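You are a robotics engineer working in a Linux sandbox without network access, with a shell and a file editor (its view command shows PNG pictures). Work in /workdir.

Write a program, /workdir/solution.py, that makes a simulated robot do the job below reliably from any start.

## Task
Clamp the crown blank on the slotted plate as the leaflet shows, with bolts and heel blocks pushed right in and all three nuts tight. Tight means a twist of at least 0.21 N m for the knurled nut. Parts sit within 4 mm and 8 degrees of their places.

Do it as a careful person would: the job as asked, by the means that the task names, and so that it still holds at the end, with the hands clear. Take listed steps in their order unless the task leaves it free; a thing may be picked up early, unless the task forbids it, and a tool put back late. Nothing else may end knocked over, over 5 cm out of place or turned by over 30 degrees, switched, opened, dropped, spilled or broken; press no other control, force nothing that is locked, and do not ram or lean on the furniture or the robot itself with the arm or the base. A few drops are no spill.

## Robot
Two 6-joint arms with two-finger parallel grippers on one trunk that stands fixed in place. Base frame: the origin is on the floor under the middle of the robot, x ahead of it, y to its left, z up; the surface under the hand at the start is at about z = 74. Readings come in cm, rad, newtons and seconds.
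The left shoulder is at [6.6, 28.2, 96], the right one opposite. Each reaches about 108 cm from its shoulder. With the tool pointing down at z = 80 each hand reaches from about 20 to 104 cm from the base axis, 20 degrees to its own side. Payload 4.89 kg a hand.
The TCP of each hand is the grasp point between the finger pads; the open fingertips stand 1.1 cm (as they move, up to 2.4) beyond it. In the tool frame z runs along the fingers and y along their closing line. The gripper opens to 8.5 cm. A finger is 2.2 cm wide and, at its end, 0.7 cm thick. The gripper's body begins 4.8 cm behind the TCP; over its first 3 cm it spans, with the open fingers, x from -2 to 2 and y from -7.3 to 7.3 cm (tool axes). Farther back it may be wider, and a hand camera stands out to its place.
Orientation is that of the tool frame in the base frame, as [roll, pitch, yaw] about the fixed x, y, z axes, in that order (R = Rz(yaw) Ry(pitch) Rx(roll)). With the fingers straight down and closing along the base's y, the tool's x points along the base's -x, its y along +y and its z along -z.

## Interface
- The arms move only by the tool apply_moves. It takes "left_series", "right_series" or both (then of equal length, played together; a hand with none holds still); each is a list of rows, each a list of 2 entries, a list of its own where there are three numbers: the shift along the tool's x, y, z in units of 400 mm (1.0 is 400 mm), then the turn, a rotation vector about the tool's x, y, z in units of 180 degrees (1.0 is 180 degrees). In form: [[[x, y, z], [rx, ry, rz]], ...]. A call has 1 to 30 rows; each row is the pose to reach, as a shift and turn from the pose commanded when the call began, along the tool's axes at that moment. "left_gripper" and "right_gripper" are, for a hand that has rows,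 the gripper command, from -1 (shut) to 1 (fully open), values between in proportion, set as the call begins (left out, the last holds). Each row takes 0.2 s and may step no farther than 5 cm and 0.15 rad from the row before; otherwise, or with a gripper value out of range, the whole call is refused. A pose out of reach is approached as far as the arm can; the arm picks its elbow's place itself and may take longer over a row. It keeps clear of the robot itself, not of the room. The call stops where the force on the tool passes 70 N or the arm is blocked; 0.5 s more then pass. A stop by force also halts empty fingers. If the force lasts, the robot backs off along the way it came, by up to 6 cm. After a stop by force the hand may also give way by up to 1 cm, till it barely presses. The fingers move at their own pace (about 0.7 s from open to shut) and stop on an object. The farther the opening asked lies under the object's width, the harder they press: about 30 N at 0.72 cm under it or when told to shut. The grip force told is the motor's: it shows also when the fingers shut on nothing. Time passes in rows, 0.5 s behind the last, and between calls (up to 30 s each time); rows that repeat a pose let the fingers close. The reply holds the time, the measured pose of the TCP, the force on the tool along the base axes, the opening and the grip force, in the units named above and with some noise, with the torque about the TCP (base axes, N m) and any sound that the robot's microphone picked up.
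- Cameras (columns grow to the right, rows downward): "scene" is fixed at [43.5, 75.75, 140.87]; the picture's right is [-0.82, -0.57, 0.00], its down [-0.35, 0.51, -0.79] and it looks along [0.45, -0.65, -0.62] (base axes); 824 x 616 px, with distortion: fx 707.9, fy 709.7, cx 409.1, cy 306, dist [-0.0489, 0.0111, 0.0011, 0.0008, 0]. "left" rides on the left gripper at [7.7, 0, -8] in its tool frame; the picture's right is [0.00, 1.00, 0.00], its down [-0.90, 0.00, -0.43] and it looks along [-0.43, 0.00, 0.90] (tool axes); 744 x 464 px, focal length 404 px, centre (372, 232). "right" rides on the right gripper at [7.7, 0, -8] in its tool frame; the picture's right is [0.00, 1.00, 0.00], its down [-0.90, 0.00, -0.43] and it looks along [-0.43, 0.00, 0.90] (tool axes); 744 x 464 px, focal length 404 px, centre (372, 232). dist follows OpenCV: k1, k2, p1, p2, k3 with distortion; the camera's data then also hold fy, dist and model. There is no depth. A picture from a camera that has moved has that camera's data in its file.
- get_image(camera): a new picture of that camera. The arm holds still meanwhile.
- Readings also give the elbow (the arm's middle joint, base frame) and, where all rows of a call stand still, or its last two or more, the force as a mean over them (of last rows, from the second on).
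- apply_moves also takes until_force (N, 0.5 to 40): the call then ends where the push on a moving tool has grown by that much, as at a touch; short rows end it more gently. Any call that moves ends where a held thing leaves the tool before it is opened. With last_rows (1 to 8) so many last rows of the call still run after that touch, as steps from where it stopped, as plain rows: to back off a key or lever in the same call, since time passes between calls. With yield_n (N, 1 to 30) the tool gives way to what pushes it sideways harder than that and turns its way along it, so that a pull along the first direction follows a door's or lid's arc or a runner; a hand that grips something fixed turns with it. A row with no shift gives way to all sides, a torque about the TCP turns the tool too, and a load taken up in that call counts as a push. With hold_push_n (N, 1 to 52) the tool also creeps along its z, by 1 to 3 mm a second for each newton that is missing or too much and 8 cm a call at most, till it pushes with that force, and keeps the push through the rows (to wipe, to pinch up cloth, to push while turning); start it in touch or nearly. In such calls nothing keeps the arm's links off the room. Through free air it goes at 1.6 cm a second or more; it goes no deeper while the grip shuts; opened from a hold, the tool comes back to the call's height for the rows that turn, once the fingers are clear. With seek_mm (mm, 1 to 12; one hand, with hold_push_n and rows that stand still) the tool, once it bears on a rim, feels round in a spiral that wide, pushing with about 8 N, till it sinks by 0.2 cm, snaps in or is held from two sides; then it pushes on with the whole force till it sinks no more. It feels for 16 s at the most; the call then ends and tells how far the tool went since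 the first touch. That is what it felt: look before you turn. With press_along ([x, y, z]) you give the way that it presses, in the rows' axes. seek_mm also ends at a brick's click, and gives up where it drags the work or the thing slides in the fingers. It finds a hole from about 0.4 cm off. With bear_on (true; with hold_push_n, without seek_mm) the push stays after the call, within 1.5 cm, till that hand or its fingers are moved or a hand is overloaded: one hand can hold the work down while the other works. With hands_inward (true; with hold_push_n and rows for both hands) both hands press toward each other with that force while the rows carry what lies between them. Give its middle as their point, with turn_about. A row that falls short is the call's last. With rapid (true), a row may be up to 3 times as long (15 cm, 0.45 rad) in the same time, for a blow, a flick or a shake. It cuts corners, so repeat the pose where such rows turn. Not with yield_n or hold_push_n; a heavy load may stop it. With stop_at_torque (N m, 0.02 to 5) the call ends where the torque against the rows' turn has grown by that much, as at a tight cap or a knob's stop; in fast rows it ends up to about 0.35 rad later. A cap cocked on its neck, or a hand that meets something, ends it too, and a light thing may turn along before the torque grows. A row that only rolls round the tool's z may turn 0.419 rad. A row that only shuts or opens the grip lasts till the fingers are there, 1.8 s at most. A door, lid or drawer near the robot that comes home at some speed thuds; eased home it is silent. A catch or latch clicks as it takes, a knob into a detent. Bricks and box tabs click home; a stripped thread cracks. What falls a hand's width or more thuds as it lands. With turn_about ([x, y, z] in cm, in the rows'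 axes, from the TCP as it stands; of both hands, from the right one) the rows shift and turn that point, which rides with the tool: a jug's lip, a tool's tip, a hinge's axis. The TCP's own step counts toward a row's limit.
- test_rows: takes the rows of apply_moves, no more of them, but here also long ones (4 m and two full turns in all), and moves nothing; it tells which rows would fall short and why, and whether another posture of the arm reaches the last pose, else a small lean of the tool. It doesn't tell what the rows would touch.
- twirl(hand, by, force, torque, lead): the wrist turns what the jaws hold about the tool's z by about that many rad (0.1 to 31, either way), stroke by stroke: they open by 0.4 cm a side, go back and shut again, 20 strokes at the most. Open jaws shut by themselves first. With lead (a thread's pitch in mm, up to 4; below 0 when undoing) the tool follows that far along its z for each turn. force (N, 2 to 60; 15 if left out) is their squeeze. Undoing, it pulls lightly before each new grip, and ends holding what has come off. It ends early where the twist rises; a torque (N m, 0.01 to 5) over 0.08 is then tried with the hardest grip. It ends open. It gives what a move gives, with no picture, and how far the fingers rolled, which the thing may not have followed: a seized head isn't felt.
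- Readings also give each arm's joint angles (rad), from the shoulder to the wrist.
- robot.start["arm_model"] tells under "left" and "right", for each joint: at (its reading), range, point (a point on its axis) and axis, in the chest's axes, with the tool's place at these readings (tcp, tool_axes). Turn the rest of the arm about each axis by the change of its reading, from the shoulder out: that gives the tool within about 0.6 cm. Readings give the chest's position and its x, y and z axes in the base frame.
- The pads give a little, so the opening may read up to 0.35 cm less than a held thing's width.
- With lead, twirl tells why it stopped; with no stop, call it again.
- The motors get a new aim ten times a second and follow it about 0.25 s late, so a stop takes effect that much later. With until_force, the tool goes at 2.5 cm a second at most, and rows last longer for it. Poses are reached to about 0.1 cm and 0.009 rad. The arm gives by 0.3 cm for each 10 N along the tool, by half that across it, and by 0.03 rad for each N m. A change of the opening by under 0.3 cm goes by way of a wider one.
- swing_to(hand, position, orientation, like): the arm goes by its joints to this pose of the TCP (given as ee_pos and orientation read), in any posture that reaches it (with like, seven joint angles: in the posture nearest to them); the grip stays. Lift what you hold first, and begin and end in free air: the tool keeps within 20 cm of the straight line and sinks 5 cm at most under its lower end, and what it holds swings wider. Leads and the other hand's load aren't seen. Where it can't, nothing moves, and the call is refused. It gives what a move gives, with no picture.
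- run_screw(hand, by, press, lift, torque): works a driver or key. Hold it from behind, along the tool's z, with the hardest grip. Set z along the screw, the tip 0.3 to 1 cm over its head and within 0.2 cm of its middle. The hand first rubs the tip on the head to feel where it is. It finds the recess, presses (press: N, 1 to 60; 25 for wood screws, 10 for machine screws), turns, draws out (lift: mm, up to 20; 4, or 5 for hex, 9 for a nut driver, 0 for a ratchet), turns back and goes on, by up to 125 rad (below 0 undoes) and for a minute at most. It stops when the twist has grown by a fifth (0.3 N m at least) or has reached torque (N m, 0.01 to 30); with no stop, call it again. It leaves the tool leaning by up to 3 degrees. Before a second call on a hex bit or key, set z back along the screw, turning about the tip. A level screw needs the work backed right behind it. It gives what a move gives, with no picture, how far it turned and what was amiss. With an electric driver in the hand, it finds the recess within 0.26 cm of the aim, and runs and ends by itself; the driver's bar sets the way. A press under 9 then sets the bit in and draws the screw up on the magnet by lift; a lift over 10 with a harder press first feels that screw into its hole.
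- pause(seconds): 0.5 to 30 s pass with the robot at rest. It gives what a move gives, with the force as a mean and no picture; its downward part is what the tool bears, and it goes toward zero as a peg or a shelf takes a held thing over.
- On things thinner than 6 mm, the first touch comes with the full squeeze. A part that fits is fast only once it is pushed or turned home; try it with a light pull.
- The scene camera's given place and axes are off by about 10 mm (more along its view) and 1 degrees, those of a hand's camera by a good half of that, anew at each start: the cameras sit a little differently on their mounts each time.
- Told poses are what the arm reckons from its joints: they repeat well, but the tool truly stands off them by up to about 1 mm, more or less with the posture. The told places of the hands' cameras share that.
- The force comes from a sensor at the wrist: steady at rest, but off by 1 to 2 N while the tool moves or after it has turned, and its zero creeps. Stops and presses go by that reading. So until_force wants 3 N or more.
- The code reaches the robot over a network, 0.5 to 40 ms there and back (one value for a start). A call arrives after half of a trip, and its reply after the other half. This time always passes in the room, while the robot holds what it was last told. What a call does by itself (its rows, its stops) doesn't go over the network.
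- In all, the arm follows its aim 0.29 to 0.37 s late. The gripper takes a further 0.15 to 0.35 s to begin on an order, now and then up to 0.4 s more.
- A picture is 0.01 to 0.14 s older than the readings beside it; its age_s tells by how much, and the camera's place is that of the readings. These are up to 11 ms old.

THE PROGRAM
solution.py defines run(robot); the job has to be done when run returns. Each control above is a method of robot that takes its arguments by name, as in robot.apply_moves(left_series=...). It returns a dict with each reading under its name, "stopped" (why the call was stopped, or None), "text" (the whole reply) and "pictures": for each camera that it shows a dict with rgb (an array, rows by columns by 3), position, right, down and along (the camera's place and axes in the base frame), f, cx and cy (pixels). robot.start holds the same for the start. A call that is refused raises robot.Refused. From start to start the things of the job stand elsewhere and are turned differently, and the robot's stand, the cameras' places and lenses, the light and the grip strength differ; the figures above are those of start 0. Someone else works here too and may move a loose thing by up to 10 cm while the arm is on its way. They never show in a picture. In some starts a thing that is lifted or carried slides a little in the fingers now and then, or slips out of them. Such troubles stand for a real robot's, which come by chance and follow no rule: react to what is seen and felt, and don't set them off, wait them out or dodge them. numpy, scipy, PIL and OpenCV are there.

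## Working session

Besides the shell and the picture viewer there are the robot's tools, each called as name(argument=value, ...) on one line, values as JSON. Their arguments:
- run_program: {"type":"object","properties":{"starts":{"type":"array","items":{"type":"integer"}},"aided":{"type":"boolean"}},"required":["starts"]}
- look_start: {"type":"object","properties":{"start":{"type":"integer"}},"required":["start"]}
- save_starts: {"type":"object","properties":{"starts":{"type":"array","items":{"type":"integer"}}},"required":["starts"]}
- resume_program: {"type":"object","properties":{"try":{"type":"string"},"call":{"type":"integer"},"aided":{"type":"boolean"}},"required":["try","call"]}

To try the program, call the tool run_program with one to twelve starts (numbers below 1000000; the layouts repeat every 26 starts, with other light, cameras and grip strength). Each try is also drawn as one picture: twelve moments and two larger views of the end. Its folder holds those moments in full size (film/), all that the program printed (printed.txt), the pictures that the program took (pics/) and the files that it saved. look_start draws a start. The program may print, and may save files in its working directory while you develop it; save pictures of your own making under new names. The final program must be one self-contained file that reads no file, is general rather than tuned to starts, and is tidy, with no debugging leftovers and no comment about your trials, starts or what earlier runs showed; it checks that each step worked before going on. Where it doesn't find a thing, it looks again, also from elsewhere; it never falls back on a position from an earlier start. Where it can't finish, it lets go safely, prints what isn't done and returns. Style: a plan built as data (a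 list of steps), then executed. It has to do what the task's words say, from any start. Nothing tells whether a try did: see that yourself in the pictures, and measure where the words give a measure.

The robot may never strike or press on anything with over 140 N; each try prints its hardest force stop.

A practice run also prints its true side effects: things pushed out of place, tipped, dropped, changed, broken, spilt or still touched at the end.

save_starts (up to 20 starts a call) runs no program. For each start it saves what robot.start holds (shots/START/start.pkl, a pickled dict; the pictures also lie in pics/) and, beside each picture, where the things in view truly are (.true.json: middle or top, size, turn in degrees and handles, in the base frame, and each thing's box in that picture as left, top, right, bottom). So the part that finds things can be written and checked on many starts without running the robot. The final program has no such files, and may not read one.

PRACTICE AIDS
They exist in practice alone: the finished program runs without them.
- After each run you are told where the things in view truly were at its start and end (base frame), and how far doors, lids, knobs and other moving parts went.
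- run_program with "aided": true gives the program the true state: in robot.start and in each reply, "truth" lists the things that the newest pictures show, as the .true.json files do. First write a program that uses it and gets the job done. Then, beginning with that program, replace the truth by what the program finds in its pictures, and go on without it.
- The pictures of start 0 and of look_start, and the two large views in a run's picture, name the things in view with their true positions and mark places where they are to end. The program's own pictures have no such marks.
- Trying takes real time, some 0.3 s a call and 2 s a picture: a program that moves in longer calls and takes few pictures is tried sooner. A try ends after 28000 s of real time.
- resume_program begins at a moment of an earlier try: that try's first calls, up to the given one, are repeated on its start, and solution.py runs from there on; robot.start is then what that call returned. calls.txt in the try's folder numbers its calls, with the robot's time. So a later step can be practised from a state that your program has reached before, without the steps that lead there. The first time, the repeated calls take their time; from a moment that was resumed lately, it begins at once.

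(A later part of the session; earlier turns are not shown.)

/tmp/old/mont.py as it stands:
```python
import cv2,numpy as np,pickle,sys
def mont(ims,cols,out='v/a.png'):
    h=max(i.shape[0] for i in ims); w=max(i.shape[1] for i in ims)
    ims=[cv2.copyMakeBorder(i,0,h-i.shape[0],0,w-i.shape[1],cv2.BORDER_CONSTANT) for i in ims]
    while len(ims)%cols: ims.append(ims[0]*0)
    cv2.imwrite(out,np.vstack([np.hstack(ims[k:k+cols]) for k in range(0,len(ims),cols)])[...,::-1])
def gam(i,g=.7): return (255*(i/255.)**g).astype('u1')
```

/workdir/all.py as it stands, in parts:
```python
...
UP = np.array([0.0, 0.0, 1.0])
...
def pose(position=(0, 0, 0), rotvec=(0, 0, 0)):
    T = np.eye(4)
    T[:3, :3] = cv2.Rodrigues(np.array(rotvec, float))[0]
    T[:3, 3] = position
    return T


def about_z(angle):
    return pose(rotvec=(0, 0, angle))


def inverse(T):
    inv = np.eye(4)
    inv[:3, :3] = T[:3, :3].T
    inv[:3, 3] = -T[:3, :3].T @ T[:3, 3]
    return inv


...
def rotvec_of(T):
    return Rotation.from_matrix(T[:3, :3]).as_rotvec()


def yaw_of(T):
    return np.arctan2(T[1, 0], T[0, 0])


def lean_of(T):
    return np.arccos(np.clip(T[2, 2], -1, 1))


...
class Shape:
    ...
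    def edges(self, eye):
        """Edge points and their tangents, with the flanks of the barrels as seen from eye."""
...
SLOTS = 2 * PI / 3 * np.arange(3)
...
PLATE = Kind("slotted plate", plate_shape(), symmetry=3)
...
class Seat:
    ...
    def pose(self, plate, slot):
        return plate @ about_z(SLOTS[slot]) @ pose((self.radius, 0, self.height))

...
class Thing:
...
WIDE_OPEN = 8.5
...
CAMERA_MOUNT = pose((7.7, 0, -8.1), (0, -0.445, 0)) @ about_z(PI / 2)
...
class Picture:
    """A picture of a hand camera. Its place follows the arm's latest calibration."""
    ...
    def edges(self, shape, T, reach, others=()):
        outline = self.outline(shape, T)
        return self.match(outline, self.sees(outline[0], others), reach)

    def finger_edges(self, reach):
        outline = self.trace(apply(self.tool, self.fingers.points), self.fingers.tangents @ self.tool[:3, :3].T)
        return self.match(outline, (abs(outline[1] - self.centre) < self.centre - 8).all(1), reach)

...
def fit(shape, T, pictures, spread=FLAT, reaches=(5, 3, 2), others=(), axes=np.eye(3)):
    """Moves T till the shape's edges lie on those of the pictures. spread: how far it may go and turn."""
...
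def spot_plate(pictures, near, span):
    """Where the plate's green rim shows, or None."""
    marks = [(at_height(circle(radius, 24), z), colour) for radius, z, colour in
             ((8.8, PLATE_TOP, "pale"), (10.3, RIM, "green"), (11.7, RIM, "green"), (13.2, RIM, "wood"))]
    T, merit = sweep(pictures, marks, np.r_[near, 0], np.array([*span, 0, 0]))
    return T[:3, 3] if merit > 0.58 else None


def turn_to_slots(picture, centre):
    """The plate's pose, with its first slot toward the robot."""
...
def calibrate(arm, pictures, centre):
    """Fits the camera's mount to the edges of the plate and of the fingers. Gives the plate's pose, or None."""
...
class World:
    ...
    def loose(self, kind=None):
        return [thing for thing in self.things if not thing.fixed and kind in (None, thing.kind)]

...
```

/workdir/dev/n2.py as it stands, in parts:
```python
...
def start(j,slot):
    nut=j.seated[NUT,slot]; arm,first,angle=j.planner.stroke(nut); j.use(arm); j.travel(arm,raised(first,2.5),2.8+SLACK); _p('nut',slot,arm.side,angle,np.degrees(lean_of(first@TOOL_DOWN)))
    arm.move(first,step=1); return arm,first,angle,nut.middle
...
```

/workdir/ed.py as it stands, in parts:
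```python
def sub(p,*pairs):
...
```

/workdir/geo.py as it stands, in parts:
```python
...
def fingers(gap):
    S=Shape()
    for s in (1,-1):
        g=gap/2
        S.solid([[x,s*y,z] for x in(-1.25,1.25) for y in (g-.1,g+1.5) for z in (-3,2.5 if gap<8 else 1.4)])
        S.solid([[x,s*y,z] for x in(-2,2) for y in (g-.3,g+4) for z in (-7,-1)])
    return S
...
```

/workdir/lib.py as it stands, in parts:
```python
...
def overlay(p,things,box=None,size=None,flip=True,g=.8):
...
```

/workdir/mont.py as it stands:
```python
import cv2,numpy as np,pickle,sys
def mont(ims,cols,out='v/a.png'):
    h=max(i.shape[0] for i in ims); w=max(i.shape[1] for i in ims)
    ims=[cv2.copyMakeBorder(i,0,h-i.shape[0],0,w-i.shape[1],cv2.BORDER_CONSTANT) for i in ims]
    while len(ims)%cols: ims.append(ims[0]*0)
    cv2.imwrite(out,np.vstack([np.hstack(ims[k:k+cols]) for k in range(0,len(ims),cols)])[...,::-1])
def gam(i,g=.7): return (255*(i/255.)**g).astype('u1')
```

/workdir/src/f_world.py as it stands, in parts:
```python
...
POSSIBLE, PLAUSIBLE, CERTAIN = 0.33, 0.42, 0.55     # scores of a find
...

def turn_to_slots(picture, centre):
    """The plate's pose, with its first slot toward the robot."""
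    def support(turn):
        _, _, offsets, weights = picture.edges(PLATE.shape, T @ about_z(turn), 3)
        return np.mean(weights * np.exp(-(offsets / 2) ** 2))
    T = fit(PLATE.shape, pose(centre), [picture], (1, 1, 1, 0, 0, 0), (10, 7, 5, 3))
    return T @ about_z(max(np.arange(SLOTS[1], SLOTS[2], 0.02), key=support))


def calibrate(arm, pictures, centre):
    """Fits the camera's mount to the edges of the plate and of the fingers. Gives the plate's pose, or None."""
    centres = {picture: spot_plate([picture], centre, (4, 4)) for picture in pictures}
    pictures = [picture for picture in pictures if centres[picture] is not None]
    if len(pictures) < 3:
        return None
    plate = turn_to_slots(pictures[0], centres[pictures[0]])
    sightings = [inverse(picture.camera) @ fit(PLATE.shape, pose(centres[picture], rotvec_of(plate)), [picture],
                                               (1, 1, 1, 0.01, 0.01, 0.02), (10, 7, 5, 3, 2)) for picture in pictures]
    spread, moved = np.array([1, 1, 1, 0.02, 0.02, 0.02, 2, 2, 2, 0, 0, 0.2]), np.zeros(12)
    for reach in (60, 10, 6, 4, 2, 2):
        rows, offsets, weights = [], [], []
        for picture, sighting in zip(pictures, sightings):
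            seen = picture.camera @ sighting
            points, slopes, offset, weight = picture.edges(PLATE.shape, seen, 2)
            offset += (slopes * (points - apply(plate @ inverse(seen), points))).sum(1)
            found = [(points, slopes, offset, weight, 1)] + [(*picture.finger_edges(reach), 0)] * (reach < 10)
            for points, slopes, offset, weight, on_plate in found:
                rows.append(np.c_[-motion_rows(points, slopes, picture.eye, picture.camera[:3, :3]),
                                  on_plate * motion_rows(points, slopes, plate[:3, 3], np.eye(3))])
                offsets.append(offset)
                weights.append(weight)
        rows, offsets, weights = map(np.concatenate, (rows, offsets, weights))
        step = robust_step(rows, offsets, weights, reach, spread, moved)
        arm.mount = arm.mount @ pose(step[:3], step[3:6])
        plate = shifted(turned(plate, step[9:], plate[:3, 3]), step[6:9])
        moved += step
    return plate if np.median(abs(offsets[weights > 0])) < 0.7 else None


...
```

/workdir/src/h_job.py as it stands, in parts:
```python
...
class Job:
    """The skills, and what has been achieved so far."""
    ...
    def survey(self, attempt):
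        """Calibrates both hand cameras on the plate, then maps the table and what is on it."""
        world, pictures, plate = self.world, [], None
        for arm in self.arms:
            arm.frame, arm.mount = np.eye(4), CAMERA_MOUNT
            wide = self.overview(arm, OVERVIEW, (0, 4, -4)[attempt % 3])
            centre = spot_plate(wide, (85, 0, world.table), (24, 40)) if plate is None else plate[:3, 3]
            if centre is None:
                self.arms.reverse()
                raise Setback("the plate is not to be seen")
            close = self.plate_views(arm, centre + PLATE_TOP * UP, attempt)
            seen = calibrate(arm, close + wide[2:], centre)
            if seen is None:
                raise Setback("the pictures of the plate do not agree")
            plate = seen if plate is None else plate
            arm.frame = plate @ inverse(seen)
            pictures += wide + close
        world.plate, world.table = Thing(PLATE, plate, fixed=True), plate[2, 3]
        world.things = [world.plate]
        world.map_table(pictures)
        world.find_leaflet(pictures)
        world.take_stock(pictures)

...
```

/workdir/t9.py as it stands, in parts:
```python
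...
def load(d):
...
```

```bash
cd /workdir && cat src/e_arm.py src/i_plan.py && sed -n 1,140p src/c_catalogue.py
```

```text
# ------------------------------------------------------------------- the arms

class Setback(Exception):
    """Something did not go as planned."""


FULL_STRETCH = 81.1             # of upper arm and forearm, less a margin
FULL_ROLL = 2.95                # of the last joint, less a margin


class Arm:
    """One arm with its hand and camera. Poses are those of the TCP."""

    def __init__(self, robot, side):
        self.robot, self.side, self.sign = robot, side, 1 if side == "left" else -1
        self.base = np.add(robot.start["chest position"], robot.start["arm_model"][side]["point"][0])
        self.frame = np.eye(4)          # from what this arm reckons to the frame that both share
        self.mount = CAMERA_MOUNT
        self.lag = np.zeros(3)          # from the told pose to the one that the camera's data give
        self.table_tint = np.array([0.19, 0.3, 4.9])
        self.rest = tool_pose(self.base + (44, 6 * self.sign, 9))
        self.read(robot.start)

    def read(self, reply):
        readings = {name: reply[f"{self.side}_{name}"] for name in
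                    ("ee_pos", "orientation", "ft_force", "wrist_torque", "finger_gap", "finger_force")}
        self.told = pose(readings["ee_pos"], Rotation.from_euler("xyz", readings["orientation"]).as_rotvec())
        self.force, self.torque = np.array(readings["ft_force"]), np.array(readings["wrist_torque"])
        self.gap, self.squeeze = readings["finger_gap"], readings["finger_force"]

    @property
    def pose(self):
        return self.frame @ shifted(self.told, self.lag)

    def look(self):
        picture = Picture(self, self.robot.get_image(camera=self.side)["pictures"][self.side])
        self.lag = picture.told[:3, 3] - self.told[:3, 3]
        return picture

    def posture(self, poses):
        """For these poses: the arm's stretch, the last joint's angle and the places of two wrist joints."""
        wrist = poses[..., :3, 3] - 24.2 * poses[..., :3, 2]
        out = wrist - self.base
        crank = np.arcsin(13.4 / np.maximum(norm(out[..., :2]), 14))
        heading = np.arctan2(out[..., 1], out[..., 0]) + self.sign * crank
        across = np.stack([-np.sin(heading), np.cos(heading), 0 * heading], -1)
        ahead = unit(np.cross(poses[..., :3, 2], across))
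        joints = np.stack([wrist - 10 * ahead, wrist - 10 * ahead + 13.4 * self.sign * across], -2)
        roll = np.arctan2(-(ahead * poses[..., :3, 1]).sum(-1), -(ahead * poses[..., :3, 0]).sum(-1))
        return norm(joints[..., 1, :] - self.base), roll, joints

    def strain(self, poses):
        """How awkward these poses are; inf where they are out of reach."""
        stretch, roll, _ = self.posture(poses)
        lean = np.arccos(np.clip(-poses[..., 2, 2], -1, 1))
        able = (stretch < FULL_STRETCH) & (abs(roll) < FULL_ROLL) & (lean < rad(56))
        able &= self.sign * poses[..., 1, 3] > -24
        return np.where(able, (lean / rad(30)) ** 2 + 0.6 * ramp(stretch, 78, FULL_STRETCH) + 0.12 * abs(roll), np.inf)

    def heading_to(self, point):
        return np.arctan2(point[1] - self.base[1], point[0] - self.base[0])

    def within_reach(self, T):
        for _ in range(3):
            excess = max(0, self.posture(T)[0] - FULL_STRETCH - 0.1)
            T = shifted(T, excess * unit((self.base - T[:3, 3]) * (1, 1, 0)))
        return T

    def viewpoint(self, point, distance, heading, slant):
        """The pose from which the camera sees the point above the fingers, at this slant from the vertical."""
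        T = tool_pose(point, heading, slant - 0.29)
        return self.within_reach(T @ pose(-CAMERA_MOUNT[:3, 3] - distance * np.array([-np.sin(0.29), 0, np.cos(0.29)])))

    def route(self, A, B, step=4.5):
        """Poses from A to B, which turn the way that the last joint can go."""
        first, last = self.posture(A)[1], self.posture(B)[1]
        A, B = A @ about_z(first), B @ about_z(last)
        distance, angle = apart(A, B)
        count = int(max(distance / step, (angle + abs(last - first)) / 0.14)) + 1
        return [self.within_reach(between(A, B, share) @ about_z(-first - share * (last - first)))
                for share in np.arange(1, count + 1) / count]

    def play(self, poses, gap=None, **options):
        """Goes through the poses. Gives the reason if it stopped short, else None."""
        if gap is not None:
            options[f"{self.side}_gripper"] = float(np.clip(2 * gap / WIDE_OPEN - 1, -1, 1))
        for first in range(0, len(poses), 30):
            steps = inverse(self.pose) @ np.array(poses[first:first + 30])
            rows = [[(step[:3, 3] / 40).tolist(), (rotvec_of(step) / PI).tolist()] for step in steps]
            reply = self.robot.apply_moves(**{f"{self.side}_series": rows}, **options)
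            self.read(reply)
            if "left the tool" in (reply["stopped"] or ""):
                raise Setback("the part slipped out of the fingers")
            if reply["stopped"] or "out of reach" in reply["text"]:
                return reply["stopped"] or "out of reach"
        return None

    def move(self, *corners, gap=None, step=4.5):
        """Goes through free air, with a short halt at each corner."""
        poses, last = [], self.pose
        for corner in map(self.within_reach, corners):
            if sum(apart(last, corner)) > 0.02:
                poses += poses[-1:] + self.route(last, corner, step)
                last = corner
        stopped = self.play(poses or [last], gap)
        if stopped:
            raise Setback(stopped)

    def feel(self, T, way=-UP, force=5, **options):
        """Goes along a line to T till something pushes back. Gives how far short it stopped."""
        def shortfall():
            return (T - self.pose)[:3, 3] @ way
        rest = np.arange(0, 30) * 0.2 + np.arange(-6, 24).clip(0) * 0.3
        self.play([shifted(T, -left * way) for left in rest[::-1] if left <= max(shortfall(), 0)],
                  until_force=force, **options)
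        return shortfall()

    def turn(self, angle, centre, step=0.4, **options):
        """Turns the hand clockwise about an upright line; only a plain roll can take long steps."""
        axis, centre, step = ((self.pose[:3, 2], self.pose[:3, 3], step) if self.pose[2, 2] < -0.999
                              else (-UP, centre, min(step, 0.14)))
        count = int(abs(angle) / step) + 1
        return self.play([turned(self.pose, angle * k / count * axis, centre) for k in range(1, count + 1)], **options)

    def set_gap(self, gap):
        self.play([self.pose], gap)



# ------------------------------------------------------------------- the plan

@dataclass(frozen=True)
class Step:
    text: str
    action: callable            # action(job, *what, attempt)
    check: callable             # check(job, *what) tells whether it is done
    what: tuple = ()
    attempts: int = 20
    needed: bool = True         # the later steps can't be made without it

    def done(self, job):
        return self.check(job, *self.what)


NEAR, RIGHT, LEFT = enumerate(("near", "right", "left"))
ROUNDS = [(RIGHT, NEAR, LEFT), (LEFT, NEAR, RIGHT)] * 2
TWISTS = (0.12, 0.22, 0.32)     # N m; the nuts are drawn up in turn, so that the blank stays level
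PATIENCE = 8                    # a step is given up after so many setbacks in a row
HANDS_CLEAR = Step("take the hands clear", Job.withdraw, Job.withdrawn, attempts=3)
PLAN = [
    Step("find the plate and the parts", Job.survey, Job.surveyed, attempts=4),
    *(Step(f"seat the {kind.name}" + f" of the {name} slot" * (kind.count > 1), Job.seat, Job.is_seated, (kind, slot))
      for kind in SEATS for slot, name in (RIGHT, LEFT, NEAR)[-kind.count:]),
    *(Step(f"run the {name} nut down", Job.run_down, Job.is_down, (slot,), 4) for slot, name in ROUNDS[0]),
    *(Step(f"tighten the {name} nut to {twist} N m", Job.tighten, Job.is_tight, (slot, twist), 2, False)
      for twist, order in zip(TWISTS, ROUNDS[1:]) for slot, name in order),
    Step("look the clamp over", Job.inspect, Job.passed, attempts=2),
    HANDS_CLEAR,
]


def attempt(robot, text, action, *arguments):
    """Runs an action. Tells whether it ended without a setback."""
    try:
        action(*arguments)
        return True
    except (Setback, robot.Refused) as setback:
        print(f"{text}: {setback}")
        return False


def carry_out(robot, job, step):
    """Repeats a step till its check passes or its attempts are used up."""
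    setbacks = 0
    for count in range(step.attempts):
        if step.done(job) or setbacks == PATIENCE:
            break
        setbacks = 0 if attempt(robot, step.text, step.action, job, *step.what, count) else setbacks + 1
        if setbacks:
            any(attempt(robot, "let go", job.let_go, k) for k in range(3))


def run(robot):
    job = Job(robot)
    for step in PLAN:
        carry_out(robot, job, step)
        if step.needed and not step.done(job):
            carry_out(robot, job, HANDS_CLEAR)
            break
    undone = [step.text for step in PLAN if not step.done(job)]
    print("Not done: " + "; ".join(undone) if undone else "The crown blank is clamped and all three nuts are tight.")
# ------------------------------------------------------ the things of the job
# A thing's frame has its origin under it, where it stands, and z up.

ROUND = 24                      # a round thing is tried in so many turns
RIM, PLATE_TOP = 1.2, 3.0       # heights of the green base and of the plate
NUT_HOME = 7.3                  # height of a nut that is run down
SLOTS = 2 * PI / 3 * np.arange(3)
ON_FOOT, ON_HEAD = (0, 0, -1), (0, 0, 1)


@dataclass(frozen=True)
class Pinch:
    """A pair of faces or flanks by which a part can be held."""
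    point: tuple
    width: float
    face: tuple                 # length and height of what a pad can touch
    turns: tuple = (0,)         # of the closing line about z, from the part's y, in degrees
    cost: float = 0.0
    endwise: bool = False       # the closing line runs along the part's z instead

    def frames(self):
        return [pose(self.point, rad(turn) * UP) @ pose(rotvec=(PI / 2 * self.endwise, 0, 0)) for turn in self.turns]


@dataclass(eq=False)
class Kind:
    name: str
    shape: Shape
    colours: tuple = ()         # one for each solid; the last is looked for
    count: int = 1
    symmetry: int = 1
    downs: tuple = (ON_FOOT,)   # what may point down when it lies on a flat
    pinches: tuple = ()
    makeshifts: tuple = ()      # pinches that only serve to get it out of an awkward pose

    @cached_property
    def turns(self):
        return np.array([about_z(2 * PI * k / self.symmetry) for k in range(self.symmetry)])

    @cached_property
    def sag(self):
        """How far it can slide down in the fingers without leaving them."""
        return self.shape.hull[:, 2].max() - self.pinches[0].point[2] + 0.9

    def resting(self, down):
        """Its pose on a flat, with its middle over the origin."""
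        axis = np.cross(down, -UP) if any(down[:2]) else (0, 1, 0)
        T = pose(rotvec=unit(axis) * np.arccos(-unit(down)[2]))
        return shifted(T, -np.r_[apply(T, self.shape.middle)[:2], apply(T, self.shape.hull)[:, 2].min()])

    def all_round(self, down):
        return [about_z(2 * PI * k / ROUND) @ self.resting(down)
                for k in range(ROUND if any(down[:2]) else ROUND // self.symmetry)]

    @cached_property
    def rests(self):
        return [rest for down in self.downs for rest in self.all_round(down)]

    @cached_property
    def slants(self):
        """What may point down when it leans on something."""
        sides = circle(1, 8)[:max(1, 6 - self.symmetry)]
        return tuple((x, y, -1 / np.tan(lean)) for (x, y), lean in product(sides, rad(range(20, 180, 20))))


def plate_shape():
    shape = Shape(0.15).barrel(1.15, PLATE_TOP, 5.4, 0.24).ring(12.3, RIM)
    shape.solid(at_height(circle(12.3, 48), 0, RIM)).solid(at_height(circle(9.5, 48), RIM, PLATE_TOP - 0.04))
    for angle in SLOTS:
        slot = about_z(angle)
        for z, notch in ((PLATE_TOP - 0.04, 0.076), (RIM, 0.132)):
            shape.ring(9.5, z, arc=(angle + notch, angle + SLOTS[1] - notch))
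        side = np.array([(9.47, 0.72), (9.08, 0.52), (4.42, 0.52)])
        lips = apply(slot, at_height(np.r_[side, side[::-1] * (1, -1)], PLATE_TOP))
        for a, b in zip(lips, lips[1:]):
            shape.line(a, b)
        shape.ring(0.58, PLATE_TOP, -3.1 * slot[:2, 0])
        shape.solid(at_height(circle(0.7, 8, -11 * slot[:2, 0]), RIM, RIM + 0.6))
    return shape


CUPS = [(-2.3, y) for y in (-5.2, 0, 5.2)]
PEGS = [(1.92, y) for y in (-5.2, 0, 5.2)]


def rack_shape():
    shape = Shape(0.3).prism(oblong(7.75, 15.1), 0, 0.95)
    for cup, peg in zip(CUPS, PEGS):
        shape.barrel(0.9, 0.95, 2.3, at=cup).ring(0.53, 2.3, cup)
        shape.solid(at_height(circle(0.8, 12, peg), 0.95, 1.8))
    return shape


def tee_foot(length, neck, height):
    return Shape().prism(oblong(length, 1.81, 0.15), 0, 0.73).prism(oblong(neck, 1.0, 0.13), 0.73, height)


PLATE = Kind("slotted plate", plate_shape(), symmetry=3)
LEAFLET = Kind("leaflet", Shape().solid([(x, y, z) for x, z in ((0, 0), (0, 0.7), (15, 26.7), (21, 0))
                                         for y in (-21.2, 21.2)]))
RACK = Kind("rack", rack_shape(), ("pale",) * 7)
BUTTON = Kind(
    "rest button",
    Shape(0.1).solid(at_height(circle(0.38, 8), 0, 1)).barrel(0.5, 0.05, 1.25).barrel(0.8, 1.19, 2.19, 0.08),
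    ("brass",) * 3, count=3, symmetry=ROUND, downs=(ON_FOOT, (1, 0, -0.27), (1, 0, 0), ON_HEAD),
    pinches=(Pinch((0, 0, 1.7), 1.58, (0, 1.0)),),
    makeshifts=(Pinch((0, 0, 0.5), 0.96, (0, 1.0)), Pinch((0, 0, 1.1), 2.2, (0.7, 0.7), cost=1, endwise=True)))
BLANK = Kind(
    "crown blank", Shape().barrel(4.18, 0, 1.53).barrel(2.59, 1.53, 3.72).ring(1.21, 0).ring(1.21, 3.73),
    ("pale",) * 2, symmetry=ROUND,
    downs=(ON_FOOT, (1, 0, -1.5), (1, 0, 0.73), ON_HEAD),       # let go in the second pose, it rocks onto its foot
    pinches=(Pinch((0, 0, 2.7), 5.2, (0, 2.2)),),
    makeshifts=(Pinch((3.4, 0, 0.77), 1.53, (1.4, 2.0), cost=2, endwise=True),
                Pinch((0, 0, 0.77), 8.36, (0, 1.5), cost=3)))
BOLT = Kind(
    "tee bolt", tee_foot(2.4, 2.1, 1.6).barrel(0.48, 1.6, 5.2).barrel(0.44, 5.2, 7.9), ("dark",) * 4,
    count=3, symmetry=2, downs=(ON_FOOT, (0, 1, 0.066), (1, 0, 0.108)),
    pinches=tuple(Pinch((0, 0, z), 0.96, (0, 2.0), tuple(range(0, 180, 15)), cost)
                  for z, cost in ((3.0, 0), (4.0, 0.8))),
    makeshifts=(*(Pinch((0, 0, z), 0.92, (0, 2.0), (0, 90), z - 4) for z in (5.5, 7.0)),
                Pinch((0, 0, 0.37), 1.81, (2.0, 0.7), cost=2), Pinch((0, 0, 0.37), 2.4, (1.5, 0.7), (90,), 2),
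                Pinch((0, 0, 3.95), 7.9, (0.7, 0.7), cost=4, endwise=True)))
HEEL = Kind(
    "heel block", tee_foot(2.2, 1.9, 1.8).prism(oblong(2.16, 2.36), 1.8, 4.3), ("dark", "dark", "blue"),
    count=3, symmetry=2, downs=(ON_FOOT, (1, 0, 0), (0, 1, 0), ON_HEAD),
    pinches=(Pinch((0, 0, 3.1), 2.4, (1.6, 2.0)), Pinch((0, 0, 3.1), 2.2, (1.6, 2.0), (90,))),
    makeshifts=(Pinch((0, 0, 2.15), 4.3, (1.8, 1.5), cost=1, endwise=True),))
STRAP = Kind(
    "strap clamp",
    Shape().prism([(3.3, 1.2), (-1.3, 1.2), (-2.5, 0.6), (-2.5, -0.6), (-1.3, -1.2), (3.3, -1.2)], 0, 1.4)
    .ring(0.6, 1.39), ("dark",),
    count=3, downs=(ON_FOOT, (0, 1, 0), (0, -1, 0)),
    pinches=(Pinch((0.5, 0, 0.7), 2.4, (1.6, 1.4), (0, 180)), Pinch((2.2, 0, 0.7), 2.4, (1.6, 1.4), (0, 180), 1),
             Pinch((0.4, 0, 0.7), 5.8, (1.2, 1.4), (90, 270), 2)),
    makeshifts=tuple(Pinch((x, 0, 0.7), 1.4, (1.6, 1.6), cost=abs(x - 0.5), endwise=True) for x in (-1.4, 0.5, 2.4)))
WASHER = Kind(
    "washer", Shape(0.1).barrel(1.18, 0, 0.41).ring(0.59, 0.41), ("pale",),
    count=3, symmetry=ROUND,
    pinches=(Pinch((0, 0, 0.2), 2.4, (0, 0.4)), Pinch((0, 0, 0.3), 2.4, (0, 0.4), cost=1)),
    makeshifts=(Pinch((0.5, 0, 0.2), 0.41, (1.2, 1.6), cost=1, endwise=True),))
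```

```bash
cd /workdir && cat > t40.py <<'E'
from lib import *
fs=sorted(glob.glob('runs/027_start290/pics/*.png'))[3:]
ims=[cv2.resize(cv2.imread(f)[::-1,::-1,::-1],None,fx=.7,fy=.7,interpolation=cv2.INTER_AREA) for f in fs[7:19]]
mont(ims,3)
print(fs[7:19])
E
python3 t40.py
```

```text
['runs/027_start290/pics/022_right.png', 'runs/027_start290/pics/024_right.png', 'runs/027_start290/pics/026_right.png', 'runs/027_start290/pics/029_right.png', 'runs/027_start290/pics/031_right.png', 'runs/027_start290/pics/034_right.png', 'runs/027_start290/pics/036_right.png', 'runs/027_start290/pics/039_right.png', 'runs/027_start290/pics/049_right.png', 'runs/027_start290/pics/051_right.png', 'runs/027_start290/pics/054_right.png', 'runs/027_start290/pics/057_right.png']
```

View /workdir/v/a.png

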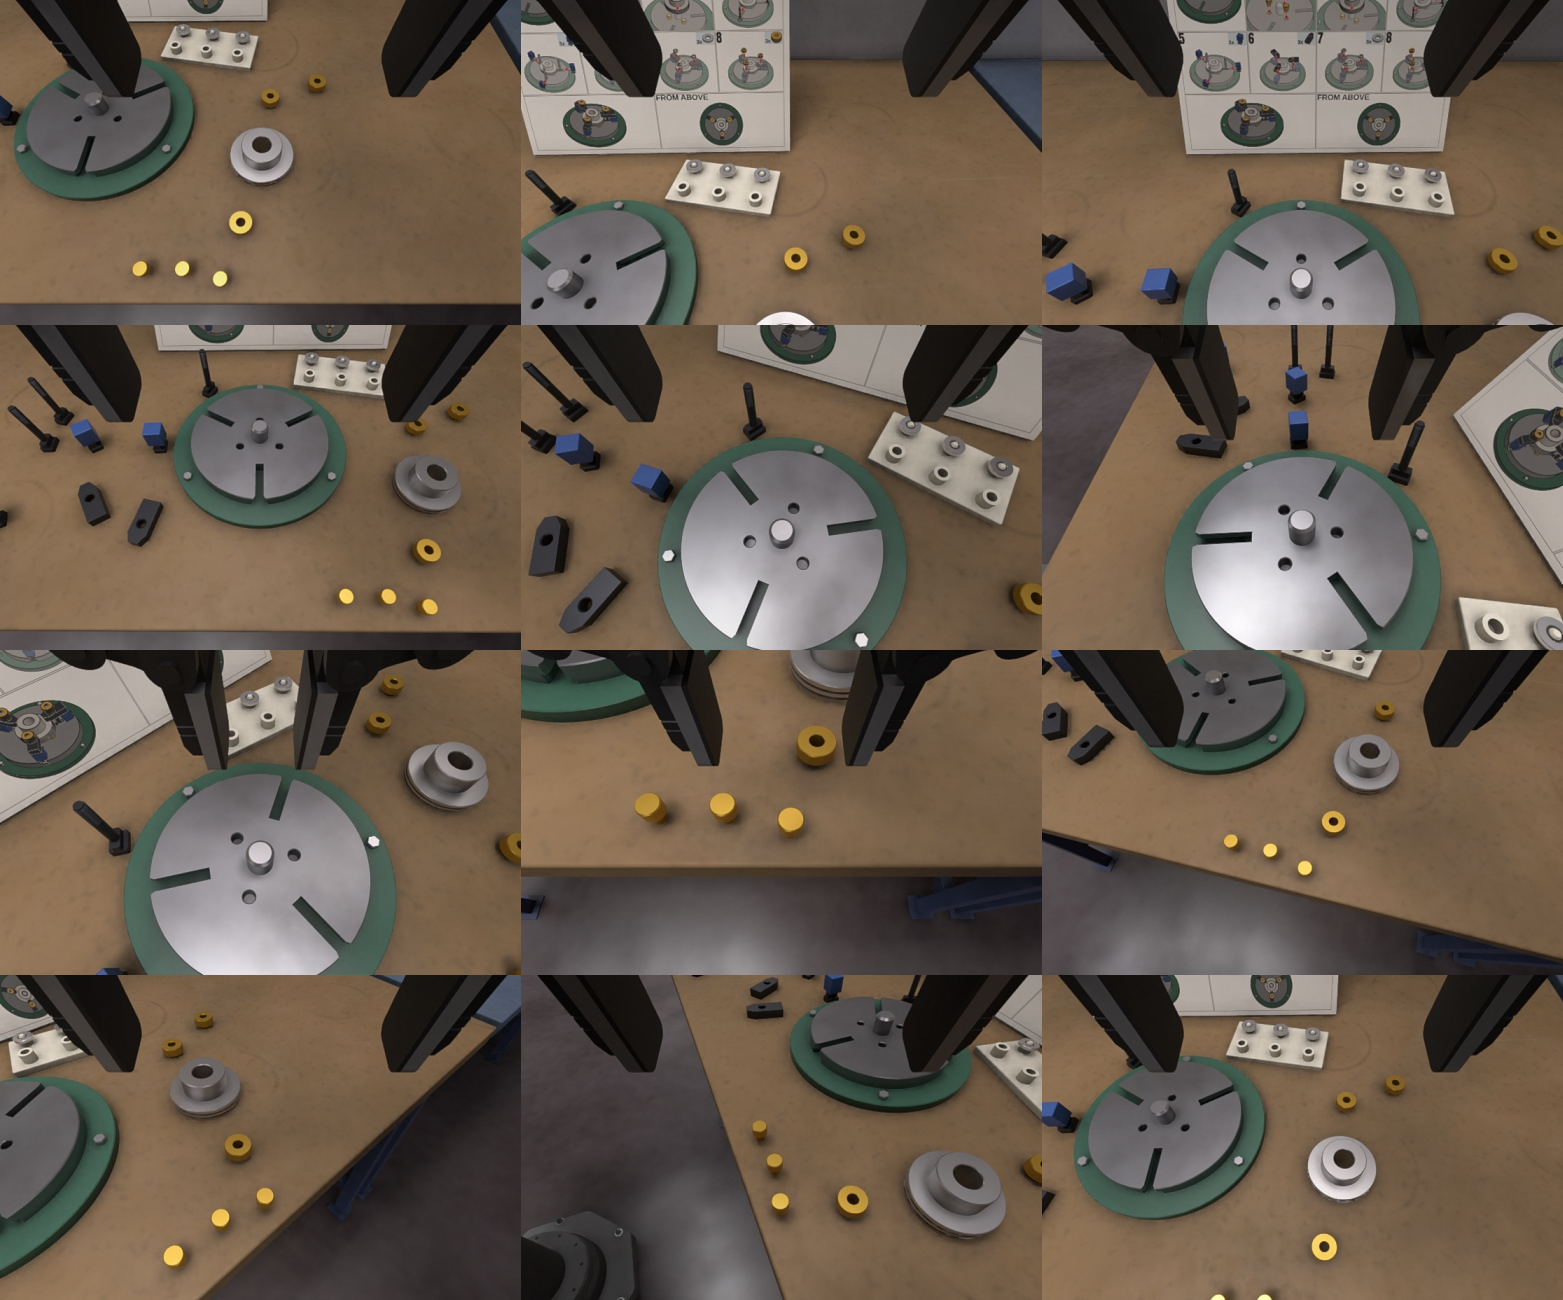

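```bash
cd /workdir && cat > fr.py <<'E'
# replay of a final-build try from its pictures
from lib import *
import json
class Fin:
    def __init__(s,d):
        s.d=glob.glob('runs/'+d)[0]; s.start=pickle.load(open('shots/0/start.pkl','rb')); s.job=Job(s); s.arms={a.side:a for a in s.job.arms}
        s.files=sorted((f for f in glob.glob(s.d+'/pics/*.png') if '/000_' not in f),key=lambda f:int(f.split('/')[-1].split('_')[0])); s.k=0; s.pics=[]
        s.job.view=lambda arm,point,distance,heading,slant,gap=WIDE_OPEN: s.next(gap)
    def pic(s,k,gap=WIDE_OPEN):
        f=s.files[k]; a=s.arms[f[:-4].split('_')[-1]]; a.gap=gap
        return Picture(a,dict(json.load(open(f[:-3]+'json')),rgb=cv2.imread(f)[...,::-1]))
    def next(s,gap):
        s.k+=1; s.pics.append(s.pic(s.k-1,gap)); return s.pics[-1]
def show(ts):
    for t in ts: print('  ',t.kind.name,t.middle,round(np.degrees(lean_of(t.pose))),round(t.score,2))
E
cat > t41.py <<'E'
from fr import *
for d in sys.argv[1:]:
    r=Fin(d); r.job.survey(0); w=r.job.world; print(d,w.table); show(w.things)
    for a in r.job.arms: print(a.side,a.mount[:3,3],np.degrees(rotvec_of(inverse(CAMERA_MOUNT)@a.mount)),a.frame[:3,3],np.degrees(rotvec_of(a.frame)))
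    p=r.pic(14,4.6)
    mont([overlay(q,w.loose(),size=780) for q in (r.pics[7],r.pics[10],p,r.pic(15))],2,'v/a%s.png'%d[-3:])
E
python3 t41.py 027_start290 & python3 t41.py 027_start297 > /tmp/o297; wait; cat /tmp/o297; cat runs/027_start297/printed.txt
```

```text
027_start290 74.01963705093179
   slotted plate [ 83.1  -10.97  76.72] 0 1.0
   leaflet [115.5  -12.99  87.37] 0 1.0
   heel block [71.74 22.57 76.17] 0 0.61
   heel block [83.48  3.68 76.17] 0 0.55
   strap clamp [65.17 23.25 74.72] 0 0.73
   strap clamp [71.25  3.52 74.72] 0 0.77
   strap clamp [74.04 10.83 74.72] 0 0.8
   tee bolt [83.74 20.14 77.97] 0 0.55
   heel block [83.7  13.46 76.17] 0 0.52
   rack [ 98.37 -24.67  75.17] 0 0.58
   washer [ 99.33 -30.12  76.02] 0 0.51
   washer [100.24 -25.01  76.02] 0 0.65
   washer [101.15 -19.9   76.02] 0 0.51
   crown blank [ 76.88 -33.33  75.88] 0 0.7
   knurled nut [ 67.53 -30.8   74.83] 0 0.78
   rest button [ 62.33 -20.29  75.11] 0 0.67
   rest button [ 62.34 -24.8   75.11] 0 0.67
   rest button [ 61.31 -28.9   75.11] 0 0.66
   knurled nut [ 85.86 -34.71  74.83] 0 0.44
   knurled nut [ 88.86 -42.07  74.83] 0 0.44
   tee bolt [88.89 19.74 77.97] 0 0.54
left [ 7.87  0.5  -7.61] [-0.73 -0.07 -0.08] [ 0. -0.  0.] [0. 0. 0.]
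right [ 6.61  0.34 -9.85] [ 0.19  0.31 -0.22] [-0.02 -0.12 -3.32] [-0.   -0.   -0.33]
027_start297 73.99516630783633
   slotted plate [83.04 -5.84 76.7 ] 0 1.0
   leaflet [118.17  -9.13  87.35] 0 1.0
   heel block [79.81 18.18 76.15] 0 0.71
   heel block [80.91 28.25 76.15] 0 0.65
   heel block [84.55  9.06 76.15] 0 0.71
   strap clamp [64.69 22.7  74.7 ] 0 0.72
   strap clamp [67.55  7.79 74.7 ] 0 0.8
   strap clamp [72.09 23.11 74.7 ] 0 0.77
   tee bolt [86.87 29.71 77.95] 0 0.61
   tee bolt [92.61 19.56 77.95] 0 0.66
   tee bolt [94.49 15.31 77.95] 0 0.65
   rack [ 88.57 -28.19  75.15] 0 0.8
   washer [ 90.68 -33.32  76.  ] 0 0.78
   washer [ 90.46 -28.11  76.  ] 0 0.77
   washer [ 90.28 -22.92  76.  ] 0 0.75
   knurled nut [ 70.17 -18.6   74.81] 0 0.86
   crown blank [ 75.27 -28.43  75.86] 0 0.75
   knurled nut [ 73.39 -37.21  74.81] 0 0.81
   knurled nut [ 64.01 -32.83  74.81] 0 0.84
   rest button [ 60.64 -26.25  75.09] 0 0.67
   rest button [ 65.14 -39.57  75.09] 0 0.72
   rest button [ 93.78 -40.86  75.09] 0 0.76
left [ 8.47 -0.34 -8.81] [ 0.14 -0.21  0.01] [-0.  0.  0.] [0. 0. 0.]
right [ 6.96 -0.58 -7.33] [-0.28 -0.47  0.14] [0.17 0.1  0.04] [-0.   -0.    0.01]
seat the rest button of the right slot: the fingers did not close on the rest button as they should
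The crown blank is clamped and all three nuts are tight.
```

```bash
cd /workdir && cat > t42.py <<'E'
from fr import *
import lib
G=calibrate.__globals__
old=G['calibrate']
def cal(arm,pictures,centre):
    print(arm.side,'centre',centre)
    centres = {picture: spot_plate([picture], centre, (4, 4)) for picture in pictures}
    print(list(centres.values()))
    pictures = [picture for picture in pictures if centres[picture] is not None]
    plate = turn_to_slots(pictures[0], centres[pictures[0]]); print(plate[:3,3],np.degrees(yaw_of(plate)))
    fits=[fit(PLATE.shape, pose(centres[picture], rotvec_of(plate)), [picture],(1, 1, 1, 0.01, 0.01, 0.02), (10, 7, 5, 3, 2)) for picture in pictures]
    for p,T in zip(pictures,fits):
        _,_,o,w=p.edges(PLATE.shape,T,2); print(T[:3,3],np.degrees(yaw_of(T)).round(1),'support',np.mean(w*np.exp(-o**2)).round(2))
    ims=[overlay(p,[Thing(PLATE,T)],size=620) for p,T in zip(pictures,fits)]
    s=old(arm,pictures,centre); print('->',s[:3,3],arm.mount[:3,3])
    for p in pictures:
        _,_,o,w=p.edges(PLATE.shape,s,2); _,_,o2,w2=p.finger_edges(2); print('support',np.mean(w*np.exp(-o**2)).round(2),np.mean(w2*np.exp(-o2**2)).round(2))
    mont(ims,3,'v/%s.png'%arm.side)
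    return s
G['calibrate']=cal
r=Fin(sys.argv[1]); r.job.world.take_stock=lambda p:0; r.job.survey(0)
E
python3 t42.py 027_start290
```

```text
left centre [ 82.6 -10.8  74. ]
[array([ 82.6, -10.8,  74. ]), array([ 82.6, -11.2,  74. ]), array([ 83., -12.,  74.]), array([ 83.4, -11.2,  74. ]), array([ 82.2, -11.6,  74. ])]
[ 82.69 -11.24  74.29] 179.58761069372787
[ 82.68 -11.24  74.31] 179.9 support 0.85
[ 82.68 -10.63  74.38] 179.9 support 0.83
[ 83.18 -11.49  74.38] 180.0 support 0.87
[ 82.77 -11.4   74.27] 179.9 support 0.79
[ 82.71 -11.38  74.2 ] -180.0 support 0.74
-> [ 83.1  -10.97  74.02] [ 7.87  0.5  -7.61]
support 0.82 0.78
support 0.8 0.79
support 0.77 0.72
support 0.58 0.81
support 0.69 0.79
right centre [ 83.1  -10.97  74.02]
[array([ 83.9 , -11.37,  74.02]), array([ 83.9 , -10.17,  74.02]), array([ 83.9 , -11.37,  74.02]), array([ 83.5 , -10.97,  74.02]), array([ 84.3 , -10.17,  74.02])]
[ 82.41 -11.18  75.65] 179.5876106936064
[ 82.41 -11.18  75.62] -180.0 support 0.9
[ 83.67 -10.03  73.81] -180.0 support 0.19
[ 83.4  -11.65  73.92] 179.6 support 0.19
[ 84.01 -10.86  72.83] 179.8 support 0.2
[ 82.15 -10.94  75.77] -180.0 support 0.85
-> [ 83.18 -10.36  77.34] [ 6.61  0.34 -9.85]
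support 0.88 0.07
support 0.2 0.06
support 0.29 0.02
support 0.13 0.05
support 0.67 0.08
```

View /workdir/v/right.png

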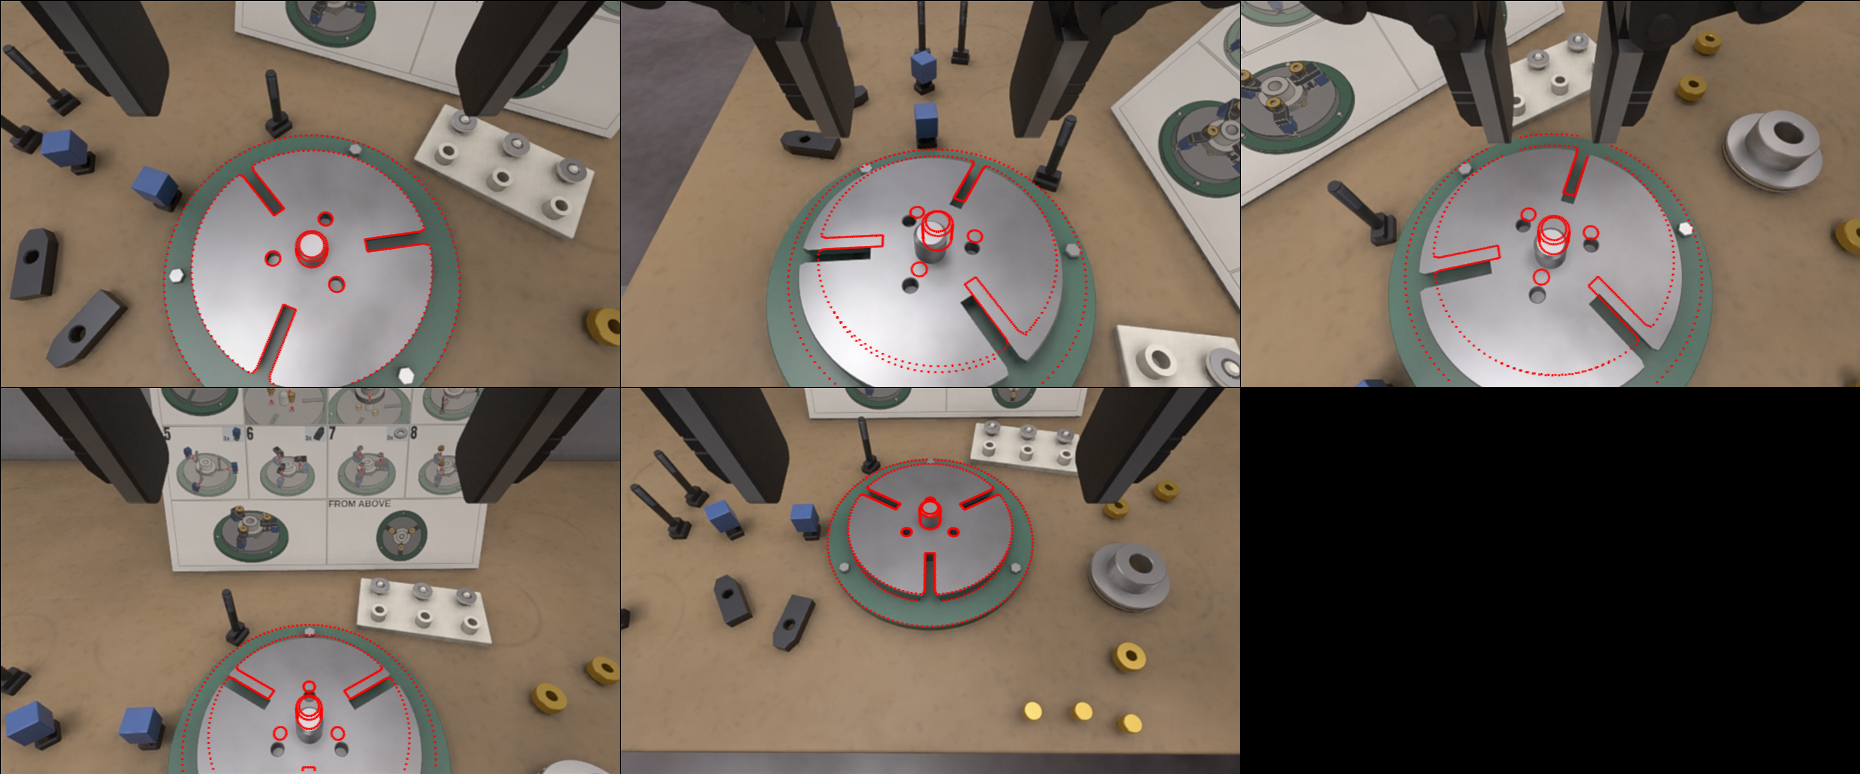

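```bash
cd /workdir && cat ed.py && cat > /tmp/e1.py <<'E'
from ed import sub
sub('f',("def turn_to_slots","    spread, moved = np.array([1, 1, 1, 0.02"),'''def borne_out(edges, tolerance=1.0):
    """The share of the edge points for which the picture has an edge within about tolerance (px)."""
    _, _, offsets, weights = edges
    return weights @ np.exp(-(offsets / tolerance) ** 2) / (len(weights) + 1)


def sight_plate(picture, near, yaw=None):
    """The plate's pose by this picture alone, or None. A camera that sits off its told place sees it too high or low.

    With no yaw given, the plate's first slot is the one toward the robot.
    """
    for rise in (0, 1, -1, 2, -2, 3, -3, 4, -4):
        centre = spot_plate([picture], near + rise * UP, (6, 6))
        if centre is None:
            continue
        T = fit(PLATE.shape, pose(centre), [picture], (1, 1, 1, 0, 0, 0), (10, 7, 5, 3))
        T = max((T @ about_z(turn) for turn in (np.arange(SLOTS[1], SLOTS[2], 0.02) if yaw is None else [yaw])),
                key=lambda T: borne_out(picture.edges(PLATE.shape, T, 3), 2))
        T = fit(PLATE.shape, T, [picture], (1, 1, 1, 0.02, 0.02, 0.02), (7, 5, 3, 2))
        if borne_out(picture.edges(PLATE.shape, T, 2)) > CERTAIN:
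            return T
    return None


def calibrate(arm, pictures, centre):
    """Fits the camera's mount to the edges of the plate and of the fingers. Gives the plate's pose, or None."""
    sightings, plate = {}, None
    for picture in pictures:
        seen = sight_plate(picture, centre) if plate is None else sight_plate(picture, plate[:3, 3], yaw_of(plate))
        if seen is not None:
            sightings[picture], plate = inverse(picture.camera) @ seen, pose(seen[:3, 3], yaw_of(seen) * UP)
    if len(sightings) < 4:
        return None
''',
"for picture, sighting in zip(pictures, sightings):","for picture, sighting in sightings.items():",
"    return plate if np.median(abs(offsets[weights > 0])) < 0.7 else None\n",
'''    proofs = [(borne_out(picture.edges(PLATE.shape, plate, 2)), borne_out(picture.finger_edges(2)))
              for picture in sightings]
    return plate if np.median(proofs, 0).min() > POSSIBLE else None
''')
E
PYTHONPATH=. python3 /tmp/e1.py && sed -n 52,118p src/f_world.py; ls runs | sed 's/_start.*//' | uniq -c | tr '\n' ' '
```

```text
def sub(p,*pairs):
    import glob
    p=glob.glob(f'/workdir/src/{p}_*.py')[0] if len(p)==1 else p
    s=open(p).read()
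    for a,b in zip(pairs[::2],pairs[1::2]):
        if isinstance(a,tuple):
            assert s.count(a[0])==1,(s.count(a[0]),a[0]); i=s.index(a[0]); j=s.index(a[1],i+1) if a[1] else len(s); s=s[:i]+b+s[j:]
        else:
            assert s.count(a)==1,(s.count(a),a); s=s.replace(a,b)
    open(p,'w').write(s)
    return max(filter(None, finds), key=lambda thing: thing.score, default=None)


def spot_plate(pictures, near, span):
    """Where the plate's green rim shows, or None."""
    marks = [(at_height(circle(radius, 24), z), colour) for radius, z, colour in
             ((8.8, PLATE_TOP, "pale"), (10.3, RIM, "green"), (11.7, RIM, "green"), (13.2, RIM, "wood"))]
    T, merit = sweep(pictures, marks, np.r_[near, 0], np.array([*span, 0, 0]))
    return T[:3, 3] if merit > 0.58 else None


def borne_out(edges, tolerance=1.0):
    """The share of the edge points for which the picture has an edge within about tolerance (px)."""
    _, _, offsets, weights = edges
    return weights @ np.exp(-(offsets / tolerance) ** 2) / (len(weights) + 1)


def sight_plate(picture, near, yaw=None):
    """The plate's pose by this picture alone, or None. A camera that sits off its told place sees it too high or low.

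    With no yaw given, the plate's first slot is the one toward the robot.
    """
    for rise in (0, 1, -1, 2, -2, 3, -3, 4, -4):
        centre = spot_plate([picture], near + rise * UP, (6, 6))
        if centre is None:
            continue
        T = fit(PLATE.shape, pose(centre), [picture], (1, 1, 1, 0, 0, 0), (10, 7, 5, 3))
        T = max((T @ about_z(turn) for turn in (np.arange(SLOTS[1], SLOTS[2], 0.02) if yaw is None else [yaw])),
                key=lambda T: borne_out(picture.edges(PLATE.shape, T, 3), 2))
        T = fit(PLATE.shape, T, [picture], (1, 1, 1, 0.02, 0.02, 0.02), (7, 5, 3, 2))
        if borne_out(picture.edges(PLATE.shape, T, 2)) > CERTAIN:
            return T
    return None


def calibrate(arm, pictures, centre):
    """Fits the camera's mount to the edges of the plate and of the fingers. Gives the plate's pose, or None."""
    sightings, plate = {}, None
    for picture in pictures:
        seen = sight_plate(picture, centre) if plate is None else sight_plate(picture, plate[:3, 3], yaw_of(plate))
        if seen is not None:
            sightings[picture], plate = inverse(picture.camera) @ seen, pose(seen[:3, 3], yaw_of(seen) * UP)
    if len(sightings) < 4:
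        return None
    spread, moved = np.array([1, 1, 1, 0.02, 0.02, 0.02, 2, 2, 2, 0, 0, 0.2]), np.zeros(12)
    for reach in (60, 10, 6, 4, 2, 2):
        rows, offsets, weights = [], [], []
        for picture, sighting in sightings.items():
            seen = picture.camera @ sighting
            points, slopes, offset, weight = picture.edges(PLATE.shape, seen, 2)
            offset += (slopes * (points - apply(plate @ inverse(seen), points))).sum(1)
            found = [(points, slopes, offset, weight, 1)] + [(*picture.finger_edges(reach), 0)] * (reach < 10)
            for points, slopes, offset, weight, on_plate in found:
                rows.append(np.c_[-motion_rows(points, slopes, picture.eye, picture.camera[:3, :3]),
                                  on_plate * motion_rows(points, slopes, plate[:3, 3], np.eye(3))])
                offsets.append(offset)
                weights.append(weight)
        rows, offsets, weights = map(np.concatenate, (rows, offsets, weights))
        step = robust_step(rows, offsets, weights, reach, spread, moved)
        arm.mount = arm.mount @ pose(step[:3], step[3:6])
        plate = shifted(turned(plate, step[9:], plate[:3, 3]), step[6:9])
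        moved += step
    proofs = [(borne_out(picture.edges(PLATE.shape, plate, 2)), borne_out(picture.finger_edges(2)))
              for picture in sightings]
    return plate if np.median(proofs, 0).min() > POSSIBLE else None


      1 003       1 004       1 005       1 007       3 008       1 009       1 010       6 011       4 012       1 013       1 014       8 015       1 016       1 017      12 018      10 019       1 020       8 021      12 022       8 023       6 024       8 025       6 026      12 027 
```

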